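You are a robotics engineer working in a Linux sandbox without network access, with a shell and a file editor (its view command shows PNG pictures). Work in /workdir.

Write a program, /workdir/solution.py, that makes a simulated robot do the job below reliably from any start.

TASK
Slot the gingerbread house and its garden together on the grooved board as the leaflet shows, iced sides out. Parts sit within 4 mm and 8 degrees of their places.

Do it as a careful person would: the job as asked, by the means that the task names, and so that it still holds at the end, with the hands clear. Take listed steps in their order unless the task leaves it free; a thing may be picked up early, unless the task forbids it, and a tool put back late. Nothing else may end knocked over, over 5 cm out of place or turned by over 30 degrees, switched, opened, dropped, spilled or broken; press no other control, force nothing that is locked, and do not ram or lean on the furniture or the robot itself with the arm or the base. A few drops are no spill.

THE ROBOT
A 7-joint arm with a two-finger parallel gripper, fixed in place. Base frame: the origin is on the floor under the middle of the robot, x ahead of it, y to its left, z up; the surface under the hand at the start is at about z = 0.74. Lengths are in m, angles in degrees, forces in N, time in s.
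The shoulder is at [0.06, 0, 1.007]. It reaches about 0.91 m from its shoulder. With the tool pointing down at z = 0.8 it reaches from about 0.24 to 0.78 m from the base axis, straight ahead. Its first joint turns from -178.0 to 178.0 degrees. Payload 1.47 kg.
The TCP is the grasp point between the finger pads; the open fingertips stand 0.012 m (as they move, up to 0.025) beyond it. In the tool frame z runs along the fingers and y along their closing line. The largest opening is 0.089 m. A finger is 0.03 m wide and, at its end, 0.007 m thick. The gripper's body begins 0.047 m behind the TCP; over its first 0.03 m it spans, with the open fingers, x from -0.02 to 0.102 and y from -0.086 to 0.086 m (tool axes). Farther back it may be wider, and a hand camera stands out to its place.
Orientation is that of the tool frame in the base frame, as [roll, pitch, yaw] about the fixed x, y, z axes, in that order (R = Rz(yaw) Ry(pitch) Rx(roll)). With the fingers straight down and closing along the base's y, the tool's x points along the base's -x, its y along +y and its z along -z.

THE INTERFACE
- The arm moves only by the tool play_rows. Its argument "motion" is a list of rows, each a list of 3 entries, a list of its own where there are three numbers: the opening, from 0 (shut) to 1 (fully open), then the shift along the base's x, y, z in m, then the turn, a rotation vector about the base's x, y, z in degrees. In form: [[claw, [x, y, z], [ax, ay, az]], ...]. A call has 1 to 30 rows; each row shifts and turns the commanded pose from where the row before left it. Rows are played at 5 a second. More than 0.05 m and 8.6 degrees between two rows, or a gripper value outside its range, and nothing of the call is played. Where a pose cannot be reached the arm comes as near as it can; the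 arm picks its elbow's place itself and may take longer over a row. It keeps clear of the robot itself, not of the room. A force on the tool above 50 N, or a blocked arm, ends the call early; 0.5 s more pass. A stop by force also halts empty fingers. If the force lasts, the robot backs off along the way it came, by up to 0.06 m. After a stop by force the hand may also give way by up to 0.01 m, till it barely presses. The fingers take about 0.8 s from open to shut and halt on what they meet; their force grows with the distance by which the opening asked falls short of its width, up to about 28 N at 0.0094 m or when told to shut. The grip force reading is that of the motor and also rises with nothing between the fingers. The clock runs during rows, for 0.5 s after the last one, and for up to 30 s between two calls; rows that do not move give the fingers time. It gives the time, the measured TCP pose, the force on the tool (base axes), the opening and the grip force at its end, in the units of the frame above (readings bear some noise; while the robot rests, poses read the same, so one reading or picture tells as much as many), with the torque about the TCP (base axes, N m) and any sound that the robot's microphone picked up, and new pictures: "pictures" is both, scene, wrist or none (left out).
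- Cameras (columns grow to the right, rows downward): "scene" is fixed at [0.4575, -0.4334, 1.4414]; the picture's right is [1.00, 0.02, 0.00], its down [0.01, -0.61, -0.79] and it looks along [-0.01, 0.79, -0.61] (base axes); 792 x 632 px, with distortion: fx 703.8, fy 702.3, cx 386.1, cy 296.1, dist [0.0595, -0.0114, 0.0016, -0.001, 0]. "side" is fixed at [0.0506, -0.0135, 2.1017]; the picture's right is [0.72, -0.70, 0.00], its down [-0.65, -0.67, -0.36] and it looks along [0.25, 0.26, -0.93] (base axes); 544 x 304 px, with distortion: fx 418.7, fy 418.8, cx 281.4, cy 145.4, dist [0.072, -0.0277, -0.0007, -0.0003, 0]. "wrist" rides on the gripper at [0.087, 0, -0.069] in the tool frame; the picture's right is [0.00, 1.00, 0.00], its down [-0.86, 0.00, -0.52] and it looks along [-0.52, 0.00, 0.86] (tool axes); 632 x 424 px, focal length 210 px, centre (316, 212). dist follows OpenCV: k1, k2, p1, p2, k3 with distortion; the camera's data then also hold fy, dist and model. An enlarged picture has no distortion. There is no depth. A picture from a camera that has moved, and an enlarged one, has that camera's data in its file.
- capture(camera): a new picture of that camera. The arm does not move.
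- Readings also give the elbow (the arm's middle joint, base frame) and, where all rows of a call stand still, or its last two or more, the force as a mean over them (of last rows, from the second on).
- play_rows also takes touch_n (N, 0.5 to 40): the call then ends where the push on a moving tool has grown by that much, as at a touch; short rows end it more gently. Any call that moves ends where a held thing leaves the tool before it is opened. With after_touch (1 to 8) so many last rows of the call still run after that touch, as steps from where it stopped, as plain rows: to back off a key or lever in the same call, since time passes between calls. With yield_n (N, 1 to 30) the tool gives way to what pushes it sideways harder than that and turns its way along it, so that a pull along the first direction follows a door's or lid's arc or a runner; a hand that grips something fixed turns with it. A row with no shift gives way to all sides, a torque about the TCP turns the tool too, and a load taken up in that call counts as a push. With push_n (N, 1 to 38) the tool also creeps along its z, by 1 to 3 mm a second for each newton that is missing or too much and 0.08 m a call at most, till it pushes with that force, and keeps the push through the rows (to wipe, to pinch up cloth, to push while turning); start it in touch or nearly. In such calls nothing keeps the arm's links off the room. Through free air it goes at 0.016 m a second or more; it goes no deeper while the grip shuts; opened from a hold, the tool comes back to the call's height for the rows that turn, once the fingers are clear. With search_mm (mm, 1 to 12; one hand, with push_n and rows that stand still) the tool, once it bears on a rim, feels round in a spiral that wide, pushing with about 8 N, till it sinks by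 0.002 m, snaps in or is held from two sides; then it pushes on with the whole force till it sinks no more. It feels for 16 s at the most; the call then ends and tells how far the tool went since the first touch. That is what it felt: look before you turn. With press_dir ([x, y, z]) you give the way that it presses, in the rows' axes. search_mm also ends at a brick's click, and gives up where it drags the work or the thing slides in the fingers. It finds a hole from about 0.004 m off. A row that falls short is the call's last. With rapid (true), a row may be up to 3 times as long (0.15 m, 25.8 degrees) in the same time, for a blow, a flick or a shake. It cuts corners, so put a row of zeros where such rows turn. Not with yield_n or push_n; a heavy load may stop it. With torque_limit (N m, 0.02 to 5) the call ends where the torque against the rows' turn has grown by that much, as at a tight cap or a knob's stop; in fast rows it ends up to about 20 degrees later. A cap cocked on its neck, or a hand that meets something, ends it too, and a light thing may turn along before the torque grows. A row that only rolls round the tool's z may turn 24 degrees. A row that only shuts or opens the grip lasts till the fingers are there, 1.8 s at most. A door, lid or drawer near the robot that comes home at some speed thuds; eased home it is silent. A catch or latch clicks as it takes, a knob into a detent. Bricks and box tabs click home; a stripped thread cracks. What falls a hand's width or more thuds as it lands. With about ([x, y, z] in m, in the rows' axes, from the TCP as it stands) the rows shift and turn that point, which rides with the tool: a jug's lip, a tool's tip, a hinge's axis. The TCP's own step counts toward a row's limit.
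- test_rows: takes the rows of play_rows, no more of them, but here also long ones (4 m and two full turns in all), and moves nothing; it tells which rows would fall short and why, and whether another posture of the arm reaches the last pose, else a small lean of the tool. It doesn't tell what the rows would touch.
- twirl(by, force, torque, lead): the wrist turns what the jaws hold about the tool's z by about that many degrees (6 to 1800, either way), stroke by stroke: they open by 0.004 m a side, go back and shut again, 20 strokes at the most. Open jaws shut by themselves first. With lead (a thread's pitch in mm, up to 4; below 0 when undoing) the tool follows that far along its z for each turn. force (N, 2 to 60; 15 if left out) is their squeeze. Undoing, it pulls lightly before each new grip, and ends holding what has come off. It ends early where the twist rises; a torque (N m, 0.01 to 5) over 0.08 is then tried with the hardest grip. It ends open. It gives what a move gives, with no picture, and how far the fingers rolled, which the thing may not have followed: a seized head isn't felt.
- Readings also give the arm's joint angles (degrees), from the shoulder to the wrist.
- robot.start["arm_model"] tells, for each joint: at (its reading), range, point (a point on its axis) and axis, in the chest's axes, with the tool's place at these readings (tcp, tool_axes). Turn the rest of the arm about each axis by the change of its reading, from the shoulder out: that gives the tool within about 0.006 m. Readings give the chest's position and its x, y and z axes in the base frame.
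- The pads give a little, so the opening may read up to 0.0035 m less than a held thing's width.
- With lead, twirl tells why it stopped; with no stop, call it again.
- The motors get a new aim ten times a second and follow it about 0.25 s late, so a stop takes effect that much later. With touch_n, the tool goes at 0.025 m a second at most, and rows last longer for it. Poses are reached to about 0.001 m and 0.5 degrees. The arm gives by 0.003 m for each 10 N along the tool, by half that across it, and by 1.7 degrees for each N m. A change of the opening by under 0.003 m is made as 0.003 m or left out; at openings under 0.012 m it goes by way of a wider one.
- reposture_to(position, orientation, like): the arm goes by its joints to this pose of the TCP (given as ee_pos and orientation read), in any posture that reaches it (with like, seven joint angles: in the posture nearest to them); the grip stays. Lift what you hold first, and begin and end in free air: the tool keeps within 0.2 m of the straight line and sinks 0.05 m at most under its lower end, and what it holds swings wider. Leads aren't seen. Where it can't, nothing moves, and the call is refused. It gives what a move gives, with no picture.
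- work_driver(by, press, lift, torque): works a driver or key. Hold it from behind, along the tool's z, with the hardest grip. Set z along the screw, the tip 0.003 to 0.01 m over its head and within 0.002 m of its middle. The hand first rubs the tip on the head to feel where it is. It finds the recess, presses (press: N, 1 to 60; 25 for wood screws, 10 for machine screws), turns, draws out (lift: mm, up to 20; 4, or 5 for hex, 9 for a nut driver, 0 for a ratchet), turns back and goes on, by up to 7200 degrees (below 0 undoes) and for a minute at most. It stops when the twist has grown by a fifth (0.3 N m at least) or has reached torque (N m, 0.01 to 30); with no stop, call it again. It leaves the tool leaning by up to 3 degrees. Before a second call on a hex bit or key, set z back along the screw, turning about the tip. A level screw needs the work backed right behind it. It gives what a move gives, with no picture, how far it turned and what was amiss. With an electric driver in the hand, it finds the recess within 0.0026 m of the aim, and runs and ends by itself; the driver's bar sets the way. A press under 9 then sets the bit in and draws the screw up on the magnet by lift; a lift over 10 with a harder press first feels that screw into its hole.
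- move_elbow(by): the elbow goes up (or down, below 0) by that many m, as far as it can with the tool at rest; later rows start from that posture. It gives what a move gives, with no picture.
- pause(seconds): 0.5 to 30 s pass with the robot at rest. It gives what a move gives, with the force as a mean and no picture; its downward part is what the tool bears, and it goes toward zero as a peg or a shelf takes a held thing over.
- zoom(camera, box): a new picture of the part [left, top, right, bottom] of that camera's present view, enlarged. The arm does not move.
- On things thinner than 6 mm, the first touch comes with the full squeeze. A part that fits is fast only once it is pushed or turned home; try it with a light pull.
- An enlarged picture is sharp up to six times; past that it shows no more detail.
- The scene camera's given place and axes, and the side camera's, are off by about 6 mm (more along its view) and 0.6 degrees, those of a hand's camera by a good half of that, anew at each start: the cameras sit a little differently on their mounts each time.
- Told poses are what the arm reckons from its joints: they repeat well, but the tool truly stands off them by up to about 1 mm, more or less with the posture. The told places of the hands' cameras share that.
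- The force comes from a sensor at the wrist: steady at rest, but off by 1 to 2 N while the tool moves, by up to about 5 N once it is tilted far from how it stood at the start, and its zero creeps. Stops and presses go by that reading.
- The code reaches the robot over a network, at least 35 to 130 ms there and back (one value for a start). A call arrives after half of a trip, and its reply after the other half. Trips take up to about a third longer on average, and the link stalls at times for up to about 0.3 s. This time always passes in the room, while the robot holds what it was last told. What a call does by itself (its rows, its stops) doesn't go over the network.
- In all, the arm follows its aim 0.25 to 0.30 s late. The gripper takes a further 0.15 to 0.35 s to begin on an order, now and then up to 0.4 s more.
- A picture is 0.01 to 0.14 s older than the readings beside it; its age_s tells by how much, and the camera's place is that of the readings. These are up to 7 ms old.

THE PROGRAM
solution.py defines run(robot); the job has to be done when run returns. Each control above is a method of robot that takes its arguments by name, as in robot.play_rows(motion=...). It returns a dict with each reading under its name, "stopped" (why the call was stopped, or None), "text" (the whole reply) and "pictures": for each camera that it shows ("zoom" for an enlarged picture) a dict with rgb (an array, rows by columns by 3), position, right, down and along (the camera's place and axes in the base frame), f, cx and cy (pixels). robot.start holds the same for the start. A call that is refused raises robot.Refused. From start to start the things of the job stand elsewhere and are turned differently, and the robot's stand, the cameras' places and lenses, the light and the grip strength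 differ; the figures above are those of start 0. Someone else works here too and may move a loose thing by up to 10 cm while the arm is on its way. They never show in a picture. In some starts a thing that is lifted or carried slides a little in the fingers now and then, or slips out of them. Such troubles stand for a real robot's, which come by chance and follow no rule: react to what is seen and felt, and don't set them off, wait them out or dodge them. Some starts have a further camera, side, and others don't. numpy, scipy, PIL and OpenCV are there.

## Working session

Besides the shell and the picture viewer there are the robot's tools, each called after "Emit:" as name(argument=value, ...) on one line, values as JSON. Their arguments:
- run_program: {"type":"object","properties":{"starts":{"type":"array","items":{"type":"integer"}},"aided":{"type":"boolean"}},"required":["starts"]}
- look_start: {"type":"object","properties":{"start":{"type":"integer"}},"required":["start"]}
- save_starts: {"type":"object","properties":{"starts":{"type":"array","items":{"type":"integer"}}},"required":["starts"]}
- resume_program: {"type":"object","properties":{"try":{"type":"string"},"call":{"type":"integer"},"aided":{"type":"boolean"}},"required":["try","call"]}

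Start 0 reads:
time_s: 0.0
ee_pos: [0.367, 0.1718, 1.0697]
orientation: [-180.0, 0.0, 180.0]
wrist_force: [0.0, 0.0, 0.0]
moment: [0.0, 0.0, 0.0]
width: 0.089
grasp_force: 0.1
joint angles: [63.2, -28.3, -26.3, 123.6, -12.2, 82.3, -138.6]
elbow: [0.0369, -0.0969, 1.287]
chest position: [-0.0001, 0.0, 1.007]
chest axes: [[1.0, 0.0, 0.0], [0.0, 1.0, 0.0], [0.0, 0.0, 1.0]]
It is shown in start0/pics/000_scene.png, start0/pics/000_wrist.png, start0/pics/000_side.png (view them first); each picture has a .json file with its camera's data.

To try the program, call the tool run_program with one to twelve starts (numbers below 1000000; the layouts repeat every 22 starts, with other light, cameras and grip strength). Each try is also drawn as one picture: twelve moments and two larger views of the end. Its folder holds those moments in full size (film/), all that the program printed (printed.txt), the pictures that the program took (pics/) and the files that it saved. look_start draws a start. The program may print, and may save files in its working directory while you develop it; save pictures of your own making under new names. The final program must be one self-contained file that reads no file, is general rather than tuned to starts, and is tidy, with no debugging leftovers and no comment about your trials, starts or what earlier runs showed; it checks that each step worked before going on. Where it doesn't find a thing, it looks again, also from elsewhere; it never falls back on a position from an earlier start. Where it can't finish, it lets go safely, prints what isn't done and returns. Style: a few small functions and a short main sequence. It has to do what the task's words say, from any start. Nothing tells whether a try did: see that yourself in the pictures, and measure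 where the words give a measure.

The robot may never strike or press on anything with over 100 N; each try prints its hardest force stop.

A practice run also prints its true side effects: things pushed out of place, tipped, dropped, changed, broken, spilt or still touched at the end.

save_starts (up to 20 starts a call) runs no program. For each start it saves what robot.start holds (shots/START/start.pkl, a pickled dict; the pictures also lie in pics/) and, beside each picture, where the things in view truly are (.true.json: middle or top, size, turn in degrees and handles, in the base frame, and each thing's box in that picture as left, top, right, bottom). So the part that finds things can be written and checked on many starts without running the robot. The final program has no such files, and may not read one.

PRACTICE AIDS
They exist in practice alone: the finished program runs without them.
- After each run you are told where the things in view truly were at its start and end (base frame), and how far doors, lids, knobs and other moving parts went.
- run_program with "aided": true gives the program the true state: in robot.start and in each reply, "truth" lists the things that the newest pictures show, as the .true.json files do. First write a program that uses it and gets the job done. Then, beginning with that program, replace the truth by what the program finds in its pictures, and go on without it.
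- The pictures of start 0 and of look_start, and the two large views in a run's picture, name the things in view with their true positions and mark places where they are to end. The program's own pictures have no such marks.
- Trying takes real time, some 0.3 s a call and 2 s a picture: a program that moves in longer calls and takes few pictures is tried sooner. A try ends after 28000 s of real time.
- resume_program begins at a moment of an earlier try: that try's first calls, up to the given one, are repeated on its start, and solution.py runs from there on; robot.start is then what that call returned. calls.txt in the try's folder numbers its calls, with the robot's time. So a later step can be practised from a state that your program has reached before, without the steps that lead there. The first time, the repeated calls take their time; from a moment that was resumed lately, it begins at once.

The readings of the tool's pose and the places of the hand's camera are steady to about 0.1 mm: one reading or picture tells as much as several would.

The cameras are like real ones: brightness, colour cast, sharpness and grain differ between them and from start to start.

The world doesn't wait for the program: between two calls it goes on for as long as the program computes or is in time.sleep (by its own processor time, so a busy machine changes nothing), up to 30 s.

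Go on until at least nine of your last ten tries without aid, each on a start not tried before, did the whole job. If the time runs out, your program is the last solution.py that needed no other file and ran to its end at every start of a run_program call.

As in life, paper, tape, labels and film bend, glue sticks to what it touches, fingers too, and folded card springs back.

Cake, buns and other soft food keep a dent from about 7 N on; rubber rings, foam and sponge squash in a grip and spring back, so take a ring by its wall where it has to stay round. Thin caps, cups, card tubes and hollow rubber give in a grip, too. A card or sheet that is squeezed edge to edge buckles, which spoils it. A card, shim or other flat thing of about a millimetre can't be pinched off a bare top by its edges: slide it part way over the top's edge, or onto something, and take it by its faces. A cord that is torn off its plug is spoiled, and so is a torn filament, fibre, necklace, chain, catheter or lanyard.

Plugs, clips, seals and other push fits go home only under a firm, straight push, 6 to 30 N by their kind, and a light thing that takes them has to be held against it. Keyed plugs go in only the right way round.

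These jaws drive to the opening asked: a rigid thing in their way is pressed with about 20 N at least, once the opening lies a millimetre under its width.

```bash
cd /workdir; ls -laR . | head -50; cat start0/pics/*.json; nproc; free -g; python3 -c "import cv2, scipy, numpy; print(cv2.__version__, scipy.__version__, numpy.__version__)"; pip list 2>/dev/null
```

```text
.:
total 16
drwxr-xr-x  4 agent agent 4096 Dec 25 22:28 .
drwxr-xr-x 22 root  root  4096 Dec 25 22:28 ..
drwxr-xr-x  2 agent agent 4096 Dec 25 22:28 pics
drwxr-xr-x  3 agent agent 4096 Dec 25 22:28 start0

./pics:
total 8
drwxr-xr-x 2 agent agent 4096 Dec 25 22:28 .
drwxr-xr-x 4 agent agent 4096 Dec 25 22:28 ..

./start0:
total 12
drwxr-xr-x 3 agent agent 4096 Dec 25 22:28 .
drwxr-xr-x 4 agent agent 4096 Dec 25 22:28 ..
drwxr-xr-x 2 agent agent 4096 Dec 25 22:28 pics

./start0/pics:
total 1388
drwxr-xr-x 2 agent agent   4096 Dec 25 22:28 .
drwxr-xr-x 3 agent agent   4096 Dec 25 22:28 ..
-rw-r--r-- 1 agent agent    275 Jan  1  1970 000_scene.json
-rw-r--r-- 1 agent agent 687775 Jan  1  1970 000_scene.png
-rw-r--r-- 1 agent agent    276 Jan  1  1970 000_side.json
-rw-r--r-- 1 agent agent 281819 Jan  1  1970 000_side.png
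-rw-r--r-- 1 agent agent    194 Jan  1  1970 000_wrist.json
-rw-r--r-- 1 agent agent 427873 Jan  1  1970 000_wrist.png
{"position": [0.4575, -0.4334, 1.4414], "right": [0.9999, 0.0154, 0.0], "down": [0.0094, -0.608, -0.7939], "along": [-0.0122, 0.7938, -0.6081], "f": 703.8, "cx": 386.1, "cy": 296.1, "fy": 702.3, "dist": [0.0595, -0.0114, 0.0016, -0.001, 0], "model": "radial", "age_s": 0.043}{"position": [0.0506, -0.0135, 2.1017], "right": [0.7172, -0.6968, 0.0], "down": [-0.6501, -0.6691, -0.36], "along": [0.2509, 0.2582, -0.9329], "f": 418.7, "cx": 281.4, "cy": 145.4, "fy": 418.8, "dist": [0.072, -0.0277, -0.0007, -0.0003, 0], "model": "radial", "age_s": 0.037}{"position": [0.2793, 0.1717, 1.1393], "right": [-0.0011, 1.0, 0.001], "down": [0.8555, 0.0004, 0.5177], "along": [0.5177, 0.0014, -0.8555], "f": 209.9, "cx": 316.0, "cy": 212.0, "age_s": 0.031}2
               total        used        free      shared  buff/cache   available
Mem:               3           0           3           0           0           3
Swap:              0           0           0
4.12.0 1.16.1 2.3.5
```

View /workdir/start0/pics/000_scene.png

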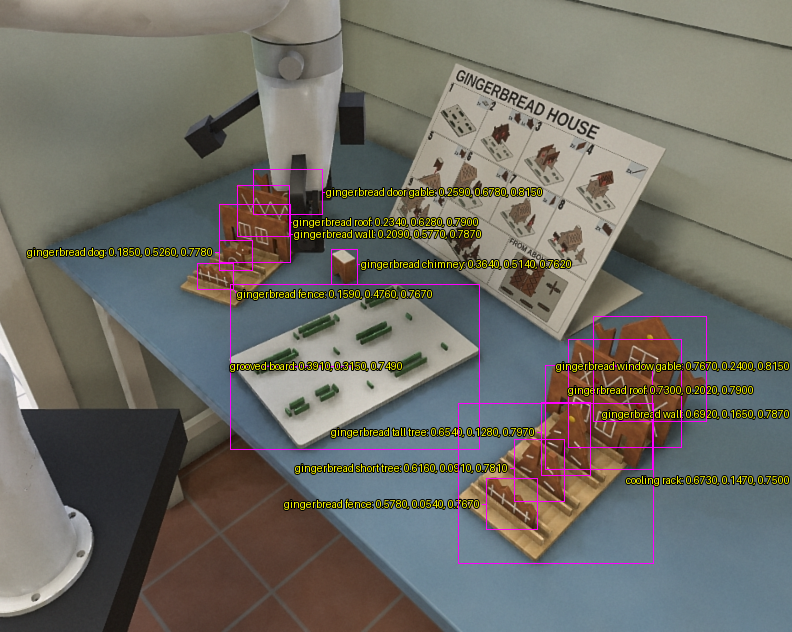

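View /workdir/start0/pics/000_wrist.png

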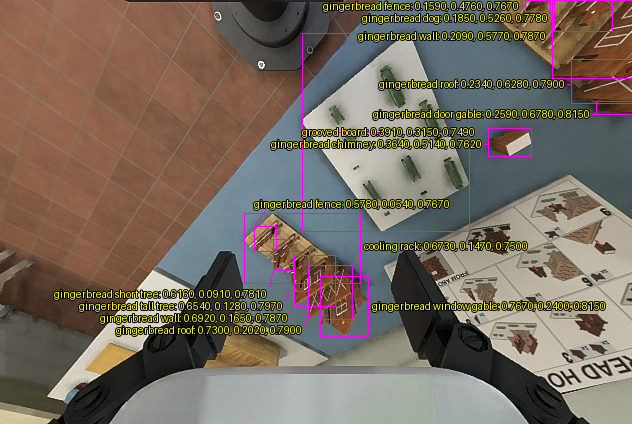

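View /workdir/start0/pics/000_side.png

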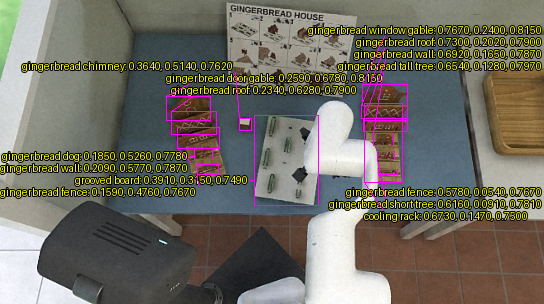

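Emit:
save_starts(starts=[0,1,2,3,4,5,6,7,8,9,10])

```text
shots/0: start.pkl, pics/000_scene.true.json, pics/000_wrist.true.json, pics/000_side.true.json
shots/1: start.pkl, pics/000_scene.true.json, pics/000_wrist.true.json, pics/000_side.true.json
shots/2: start.pkl, pics/000_scene.true.json, pics/000_wrist.true.json, pics/000_side.true.json
shots/3: start.pkl, pics/000_scene.true.json, pics/000_wrist.true.json, pics/000_side.true.json
shots/4: start.pkl, pics/000_scene.true.json, pics/000_wrist.true.json, pics/000_side.true.json
shots/5: start.pkl, pics/000_scene.true.json, pics/000_wrist.true.json, pics/000_side.true.json
shots/6: start.pkl, pics/000_scene.true.json, pics/000_wrist.true.json, pics/000_side.true.json
shots/7: start.pkl, pics/000_scene.true.json, pics/000_wrist.true.json, pics/000_side.true.json
shots/8: start.pkl, pics/000_scene.true.json, pics/000_wrist.true.json, pics/000_side.true.json
shots/9: start.pkl, pics/000_scene.true.json, pics/000_wrist.true.json, pics/000_side.true.json
shots/10: start.pkl, pics/000_scene.true.json, pics/000_wrist.true.json, pics/000_side.true.json
```

```bash
cd /workdir; cat > solution.py <<'EOF'
import pickle
def run(robot):
    print({k:v for k,v in robot.start.items() if k!='pictures'})
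    print(dir(robot))
    r=robot.zoom(camera='scene', box=[380,50,680,350])
    print({k:v for k,v in r.items() if k!='pictures'})
    print({k:v for k,v in r['pictures']['zoom'].items() if k!='rgb'}, r['pictures']['zoom']['rgb'].shape)
    robot.zoom(camera='scene', box=[420,80,550,190])
    robot.zoom(camera='scene', box=[520,110,660,220])
    robot.zoom(camera='scene', box=[390,140,520,270])
    robot.zoom(camera='scene', box=[480,190,620,340])
    robot.zoom(camera='scene', box=[220,270,490,460])
    robot.zoom(camera='scene', box=[450,300,720,570])
    robot.zoom(camera='scene', box=[170,160,370,320])
EOF
```

```text
(no output)
```

Emit:
run_program(starts=[0], aided=true)

```text
start 0: the program ran to its end; ended at 1 s after 8 calls; force stops 0; side effects: none; picture: runs/002_start0/film.png
truly, at the start (base frame, m): grooved board middle [0.391, 0.315, 0.749], turned -143.0 degrees; gingerbread fence middle [0.159, 0.476, 0.767], turned -26.0 degrees; gingerbread dog middle [0.185, 0.526, 0.778], turned -26.0 degrees; gingerbread wall middle [0.209, 0.577, 0.787], turned -26.0 degrees; gingerbread roof middle [0.234, 0.628, 0.79], turned -26.0 degrees; gingerbread door gable middle [0.259, 0.678, 0.815], turned -26.0 degrees; gingerbread fence middle [0.578, 0.054, 0.767], turned -45.0 degrees; gingerbread short tree middle [0.616, 0.091, 0.781], turned -45.0 degrees; gingerbread tall tree middle [0.654, 0.128, 0.797], turned -45.0 degrees; gingerbread wall middle [0.692, 0.165, 0.787], turned -45.0 degrees; gingerbread roof middle [0.73, 0.202, 0.79], turned -45.0 degrees; gingerbread window gable middle [0.767, 0.24, 0.815], turned -45.0 degrees; gingerbread chimney middle [0.364, 0.514, 0.762], turned -51.0 degrees; cooling rack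 middle [0.673, 0.147, 0.75], turned -45.0 degrees
truly, at the end (base frame, m): grooved board middle [0.391, 0.315, 0.749], turned -143.0 degrees; gingerbread fence middle [0.159, 0.476, 0.767], turned -26.0 degrees; gingerbread dog middle [0.185, 0.526, 0.778], turned -26.0 degrees; gingerbread wall middle [0.209, 0.577, 0.787], turned -26.0 degrees; gingerbread roof middle [0.234, 0.628, 0.79], turned -26.0 degrees; gingerbread door gable middle [0.259, 0.678, 0.815], turned -26.0 degrees; gingerbread fence middle [0.578, 0.054, 0.767], turned -45.0 degrees; gingerbread short tree middle [0.616, 0.091, 0.781], turned -45.0 degrees; gingerbread tall tree middle [0.654, 0.128, 0.797], turned -45.0 degrees; gingerbread wall middle [0.692, 0.165, 0.787], turned -45.0 degrees; gingerbread roof middle [0.73, 0.202, 0.79], turned -45.0 degrees; gingerbread window gable middle [0.767, 0.24, 0.815], turned -45.0 degrees; gingerbread chimney middle [0.364, 0.514, 0.762], turned -51.0 degrees; cooling rack middle [0.673, 0.147, 0.75], turned -45.0 degrees
_answer', '_n', 'start']
{'stopped': None, 'text': '2.11 times; it has an f, cx and cy of its own', '2.11 times; it has an f, cx and cy of its own': '', 'truth': [{'name': 'grooved board', 'centre': [0.391, 0.315, 0.749], 'size': [0.3, 0.2, 0.019], 'yaw': -143.0, 'tilt': 0, 'foot_top_z': [0.74, 0.759]}, {'name': 'gingerbread fence', 'centre': [0.159, 0.476, 0.767], 'size': [0.064, 0.007, 0.038], 'yaw': -26.0, 'tilt': 0, 'foot_top_z': [0.748, 0.786]}, {'name': 'gingerbread dog', 'centre': [0.185, 0.526, 0.778], 'size': [0.06, 0.007, 0.06], 'yaw': -26.0, 'tilt': 0, 'foot_top_z': [0.748, 0.808]}, {'name': 'gingerbread wall', 'centre': [0.209, 0.577, 0.787], 'size': [0.13, 0.007, 0.078], 'yaw': -26.0, 'tilt': 0, 'foot_top_z':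 [0.748, 0.826]}, {'name': 'gingerbread roof', 'centre': [0.234, 0.628, 0.79], 'size': [0.14, 0.007, 0.085], 'yaw': -26.0, 'tilt': 0, 'foot_top_z': [0.748, 0.833]}, {'name': 'gingerbread door gable', 'centre': [0.259, 0.678, 0.815], 'size': [0.154, 0.007, 0.135], 'yaw': -26.0, 'tilt': 0, 'foot_top_z': [0.748, 0.883]}, {'name': 'gingerbread fence', 'centre': [0.578, 0.054, 0.767], 'size': [0.064, 0.007, 0.038], 'yaw': -45.0, 'tilt': 0, 'foot_top_z': [0.748, 0.786]}, {'name': 'gingerbread short tree', 'centre': [0.616, 0.091, 0.781], 'size': [0.066, 0.007, 0.066], 'yaw': -45.0, 'tilt': 0, 'foot_top_z': [0.748, 0.814]}, {'name': 'gingerbread tall tree', 'centre': [0.654, 0.128, 0.797], 'size': [0.066, 0.007, 0.098], 'yaw': -45.0, 'tilt': 0, 'foot_top_z': [0.748, 0.846]}, {'name': 'gingerbread wall', 'centre': [0.692, 0.165, 0.787], 'size': [0.13, 0.007, 0.078], 'yaw': -45.0, 'tilt': 0, 'foot_top_z': [0.748, 0.826]}, {'name': 'gingerbread roof', 'centre': [0.73, 0.202, 0.79], 'size': [0.14, 0.007, 0.085], 'yaw': -45.0, 'tilt': 0, 'foot_top_z': [0.748, 0.833]}, {'name': 'gingerbread window gable', 'centre': [0.767, 0.24, 0.815], 'size': [0.154, 0.007, 0.135], 'yaw': -45.0, 'tilt': 0, 'foot_top_z': [0.748, 0.883]}, {'name': 'gingerbread chimney', 'centre': [0.364, 0.514, 0.762], 'size': [0.036, 0.024, 0.044], 'yaw': -51.0, 'tilt': 0, 'foot_top_z': [0.74, 0.783]}, {'name': 'cooling rack', 'centre': [0.673, 0.147, 0.75], 'size': [0.11, 0.315, 0.02], 'yaw': -45.0, 'tilt': 0, 'foot_top_z': [0.74, 0.76]}]}
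{'position': array([ 0.4575, -0.4334,  1.4414]), 'right': array([0.9999, 0.0154, 0.    ]), 'down': array([ 0.0094, -0.608 , -0.7939]), 'along': array([-0.0122,  0.7938, -0.6081]), 'f': 1486.9, 'cx': 94.7, 'cy': 518.2, 'age_s': 0.036} (632, 792, 3)
```

```bash
cd /workdir; ls -R runs | head -60; cat runs/002_start0/printed.txt | head -c 6000; cat shots/0/pics/000_scene.true.json
```

```text
runs:
002_start0

runs/002_start0:
calls.txt
film
film.png
pics
printed.txt
solution.py

runs/002_start0/film:
00_0s.png
01_0s.png
02_0s.png
03_0s.png
04_0s.png
05_0s.png
06_1s.png
07_1s.png
08_1s.png
09_1s.png
10_1s.png
11_1s.png

runs/002_start0/pics:
000_scene.json
000_scene.png
000_side.json
000_side.png
000_wrist.json
000_wrist.png
001_zoom.json
001_zoom.png
002_zoom.json
002_zoom.png
003_zoom.json
003_zoom.png
004_zoom.json
004_zoom.png
005_zoom.json
005_zoom.png
006_zoom.json
006_zoom.png
007_zoom.json
007_zoom.png
008_zoom.json
008_zoom.png
{'stopped': None, 'text': 'time_s: 0.0\nee_pos: [0.367, 0.1718, 1.0697]\norientation: [-180.0, 0.0, 180.0]\nwrist_force: [0.0, 0.0, 0.0]\nmoment: [0.0, 0.0, 0.0]\nwidth: 0.089\ngrasp_force: 0.1\njoint angles: [63.2, -28.3, -26.3, 123.6, -12.2, 82.3, -138.6]\nelbow: [0.0369, -0.0969, 1.287]\nchest position: [-0.0001, 0.0, 1.007]\nchest axes: [[1.0, 0.0, 0.0], [0.0, 1.0, 0.0], [0.0, 0.0, 1.0]]', 'time_s': 0.0, 'ee_pos': [0.367, 0.1718, 1.0697], 'orientation': [-180.0, 0.0, 180.0], 'wrist_force': [0.0, 0.0, 0.0], 'moment': [0.0, 0.0, 0.0], 'width': 0.089, 'grasp_force': 0.1, 'joint angles': [63.2, -28.3, -26.3, 123.6, -12.2, 82.3, -138.6], 'elbow': [0.0369, -0.0969, 1.287], 'chest position': [-0.0001, 0.0, 1.007], 'chest axes': [[1.0, 0.0, 0.0], [0.0, 1.0, 0.0], [0.0, 0.0, 1.0]], 'truth': [{'name': 'grooved board', 'centre': [0.391, 0.315, 0.749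], 'size': [0.3, 0.2, 0.019], 'yaw': -143.0, 'tilt': 0, 'foot_top_z': [0.74, 0.759]}, {'name': 'gingerbread fence', 'centre': [0.159, 0.476, 0.767], 'size': [0.064, 0.007, 0.038], 'yaw': -26.0, 'tilt': 0, 'foot_top_z': [0.748, 0.786]}, {'name': 'gingerbread dog', 'centre': [0.185, 0.526, 0.778], 'size': [0.06, 0.007, 0.06], 'yaw': -26.0, 'tilt': 0, 'foot_top_z': [0.748, 0.808]}, {'name': 'gingerbread wall', 'centre': [0.209, 0.577, 0.787], 'size': [0.13, 0.007, 0.078], 'yaw': -26.0, 'tilt': 0, 'foot_top_z': [0.748, 0.826]}, {'name': 'gingerbread roof', 'centre': [0.234, 0.628, 0.79], 'size': [0.14, 0.007, 0.085], 'yaw': -26.0, 'tilt': 0, 'foot_top_z': [0.748, 0.833]}, {'name': 'gingerbread door gable', 'centre': [0.259, 0.678, 0.815], 'size': [0.154, 0.007, 0.135], 'yaw': -26.0, 'tilt': 0, 'foot_top_z': [0.748, 0.883]}, {'name': 'gingerbread fence', 'centre': [0.578, 0.054, 0.767], 'size': [0.064, 0.007, 0.038], 'yaw': -45.0, 'tilt': 0, 'foot_top_z': [0.748, 0.786]}, {'name': 'gingerbread short tree', 'centre': [0.616, 0.091, 0.781], 'size': [0.066, 0.007, 0.066], 'yaw': -45.0, 'tilt': 0, 'foot_top_z': [0.748, 0.814]}, {'name': 'gingerbread tall tree', 'centre': [0.654, 0.128, 0.797], 'size': [0.066, 0.007, 0.098], 'yaw': -45.0, 'tilt': 0, 'foot_top_z': [0.748, 0.846]}, {'name': 'gingerbread wall', 'centre': [0.692, 0.165, 0.787], 'size': [0.13, 0.007, 0.078], 'yaw': -45.0, 'tilt': 0, 'foot_top_z': [0.748, 0.826]}, {'name': 'gingerbread roof', 'centre': [0.73, 0.202, 0.79], 'size': [0.14, 0.007, 0.085], 'yaw': -45.0, 'tilt': 0, 'foot_top_z': [0.748, 0.833]}, {'name': 'gingerbread window gable', 'centre': [0.767, 0.24, 0.815], 'size': [0.154, 0.007, 0.135], 'yaw': -45.0, 'tilt': 0, 'foot_top_z': [0.748, 0.883]}, {'name': 'gingerbread chimney', 'centre': [0.364, 0.514, 0.762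], 'size': [0.036, 0.024, 0.044], 'yaw': -51.0, 'tilt': 0, 'foot_top_z': [0.74, 0.783]}, {'name': 'cooling rack', 'centre': [0.673, 0.147, 0.75], 'size': [0.11, 0.315, 0.02], 'yaw': -45.0, 'tilt': 0, 'foot_top_z': [0.74, 0.76]}], 'arm_model': {'at': [63.22, -28.25, -26.26, 123.61, -12.2, 82.26, -138.64], 'range': [[-175.0, 175.0], [-116.0, 118.0], [-175.0, 175.0], [-3.0, 181.0], [-175.0, 175.0], [-95.0, 178.0], [-175.0, 175.0]], 'point': [[0.06, 0.0, 0.0], [0.06, 0.0, 0.0], [-0.0025, -0.1238, 0.2581], [0.0369, -0.0973, 0.2804], [0.31, 0.1216, 0.3095], [0.31, 0.1216, 0.3095], [0.3671, 0.1719, 0.2125]], 'axis': [[0.0, 0.0, 1.0], [-0.8928, 0.4505, 0.0], [-0.2133, -0.4226, 0.8809], [-0.625, 0.752, 0.2094], [0.7434, 0.6552, -0.1341], [-0.6612, 0.7502, 0.0], [0.0003, 0.0003, -1.0]], 'slides': [False, False, False, False, False, False, False], 'tcp': [0.3671, 0.1719, 0.0627], 'tool_axes': [[-1.0, -0.0006, -0.0003], [-0.0006, 1.0, 0.0003], [0.0003, 0.0003, -1.0]]}}
['Refused', '__class__', '__delattr__', '__dict__', '__dir__', '__doc__', '__eq__', '__firstlineno__', '__format__', '__ge__', '__getattr__', '__getattribute__', '__getstate__', '__gt__', '__hash__', '__init__', '__init_subclass__', '__le__', '__lt__', '__module__', '__ne__', '__new__', '__reduce__', '__reduce_ex__', '__repr__', '__setattr__', '__sizeof__', '__static_attributes__', '__str__', '__subclasshook__', '__weakref__', '_answer', '_n', 'start']
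{'stopped': None, 'text': '2.11 times; it has an f, cx and cy of its own', '2.11 times; it has an f, cx and cy of its own': '', 'truth': [{'name': 'grooved board', 'centre': [0.391, 0.315, 0.749], 'size': [0.3, 0.2, 0.019], 'yaw': -143.0, 'tilt': 0, 'foot_top_z': [0.74, 0.759]}, {'name': 'gingerbread fence', 'centre': [0.159, 0.476, 0.767], 'size': [0.064, 0.007, 0.038], 'yaw': -26.0, 'tilt': 0, 'foot_top_z': [0.748, 0.786]}, {'name': 'gingerbread dog', 'centre': [0.185, 0.526, 0.778], 'size': [0.06, 0.007, 0.06], 'yaw': -26.0, 'tilt': 0, 'foot_top_z': [0.748, 0.808]}, {'name': 'gingerbread wall', 'centre': [0.209, 0.577, 0.787], 'size': [0.13, 0.007, 0.078], 'yaw': -26.0, 'tilt': 0, 'foot_top_z': [0.748, 0.826]}, {'name': 'gingerbread roof', 'centre': [0.234, 0.628, 0.79], 'size': [0.14, 0.007, 0.085], 'yaw': -26.0, 'tilt': 0, 'foot_top_z': [0.748, 0.833]}, {'name': 'gingerbread door gable', 'centre': [0.259, 0.678, 0.815], 'size': [0.154, 0.007, 0.135], 'yaw': -26.0, 'tilt': 0, 'foot_top_z': [0.748, 0.883]}, {'name': 'gingerbread fence', 'centre': [0.578, 0.054, 0.767], 'size': [0.064, 0.007, 0.038], 'yaw': -45.0, 'tilt': 0, 'foot_top_z': [0.748, 0.786]}, {'name': 'gingerbread short tree', 'centre': [0.616, 0.091, 0.781], 'size': [0.066, 0.007, 0.066], 'yaw': -45.0, 'tilt': 0, 'foot_top_z': [0.748, 0.814]}, {'name': 'gingerbread tall tree', 'centre': [0.654, 0.128, 0.797], 'size': [0.066, 0.007, 0.098], 'yaw': -45.0, 'tilt': 0, 'foot_top_z': [0.748, 0.846]}, {'name': 'gingerbread wall', 'centre': [0.692, 0.165, 0.787], 'size': [0.13, 0.007, 0.078], 'yaw': -45.0, 'tilt': 0, 'foot_top_z': [0.748, 0.826]}, {'name': 'gingerbread roof', 'centre': [0.73, 0.202, 0.79], 'size': [0.14, 0.007, 0.085], 'yaw': -45.0, 'tilt': 0, 'foot_top_z': [0.748, 0.833]}, {'name': 'gingerbread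 window gable', 'centre': [0.767, 0.24, 0.815], 'size': [0.154, 0.007, 0.135], 'yaw': -45.0, 'tilt': 0, 'foot_top_{"time_s": 0.0, "things": [{"name": "grooved board", "centre": [0.391, 0.315, 0.749], "size": [0.3, 0.2, 0.019], "yaw": -143.0, "tilt": 0, "foot_top_z": [0.74, 0.759], "box": [230, 284, 479, 449]}, {"name": "gingerbread fence", "centre": [0.159, 0.476, 0.767], "size": [0.064, 0.007, 0.038], "yaw": -26.0, "tilt": 0, "foot_top_z": [0.748, 0.786], "box": [197, 263, 233, 289]}, {"name": "gingerbread dog", "centre": [0.185, 0.526, 0.778], "size": [0.06, 0.007, 0.06], "yaw": -26.0, "tilt": 0, "foot_top_z": [0.748, 0.808], "box": [219, 240, 252, 270]}, {"name": "gingerbread wall", "centre": [0.209, 0.577, 0.787], "size": [0.13, 0.007, 0.078], "yaw": -26.0, "tilt": 0, "foot_top_z": [0.748, 0.826], "box": [219, 204, 290, 262]}, {"name": "gingerbread roof", "centre": [0.234, 0.628, 0.79], "size": [0.14, 0.007, 0.085], "yaw": -26.0, "tilt": 0, "foot_top_z": [0.748, 0.833], "box": [237, 185, 289, 236]}, {"name": "gingerbread door gable", "centre": [0.259, 0.678, 0.815], "size": [0.154, 0.007, 0.135], "yaw": -26.0, "tilt": 0, "foot_top_z": [0.748, 0.883], "box": [253, 169, 322, 214]}, {"name": "gingerbread fence", "centre": [0.578, 0.054, 0.767], "size": [0.064, 0.007, 0.038], "yaw": -45.0, "tilt": 0, "foot_top_z": [0.748, 0.786], "box": [486, 478, 537, 529]}, {"name": "gingerbread short tree", "centre": [0.616, 0.091, 0.781], "size": [0.066, 0.007, 0.066], "yaw": -45.0, "tilt": 0, "foot_top_z": [0.748, 0.814], "box": [514, 439, 564, 501]}, {"name": "gingerbread tall tree", "centre": [0.654, 0.128, 0.797], "size": [0.066, 0.007, 0.098], "yaw": -45.0, "tilt": 0, "foot_top_z": [0.748, 0.846], "box": [541, 402, 590, 475]}, {"name": "gingerbread wall", "centre": [0.692, 0.165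, 0.787], "size": [0.13, 0.007, 0.078], "yaw": -45.0, "tilt": 0, "foot_top_z": [0.748, 0.826], "box": [545, 365, 652, 469]}, {"name": "gingerbread roof", "centre": [0.73, 0.202, 0.79], "size": [0.14, 0.007, 0.085], "yaw": -45.0, "tilt": 0, "foot_top_z": [0.748, 0.833], "box": [568, 339, 681, 447]}, {"name": "gingerbread window gable", "centre": [0.767, 0.24, 0.815], "size": [0.154, 0.007, 0.135], "yaw": -45.0, "tilt": 0, "foot_top_z": [0.748, 0.883], "box": [593, 316, 706, 421]}, {"name": "gingerbread chimney", "centre": [0.364, 0.514, 0.762], "size": [0.036, 0.024, 0.044], "yaw": -51.0, "tilt": 0, "foot_top_z": [0.74, 0.783], "box": [331, 249, 357, 284]}, {"name": "cooling rack", "centre": [0.673, 0.147, 0.75], "size": [0.11, 0.315, 0.02], "yaw": -45.0, "tilt": 0, "foot_top_z": [0.74, 0.76], "box": [458, 403, 653, 563]}]}
```

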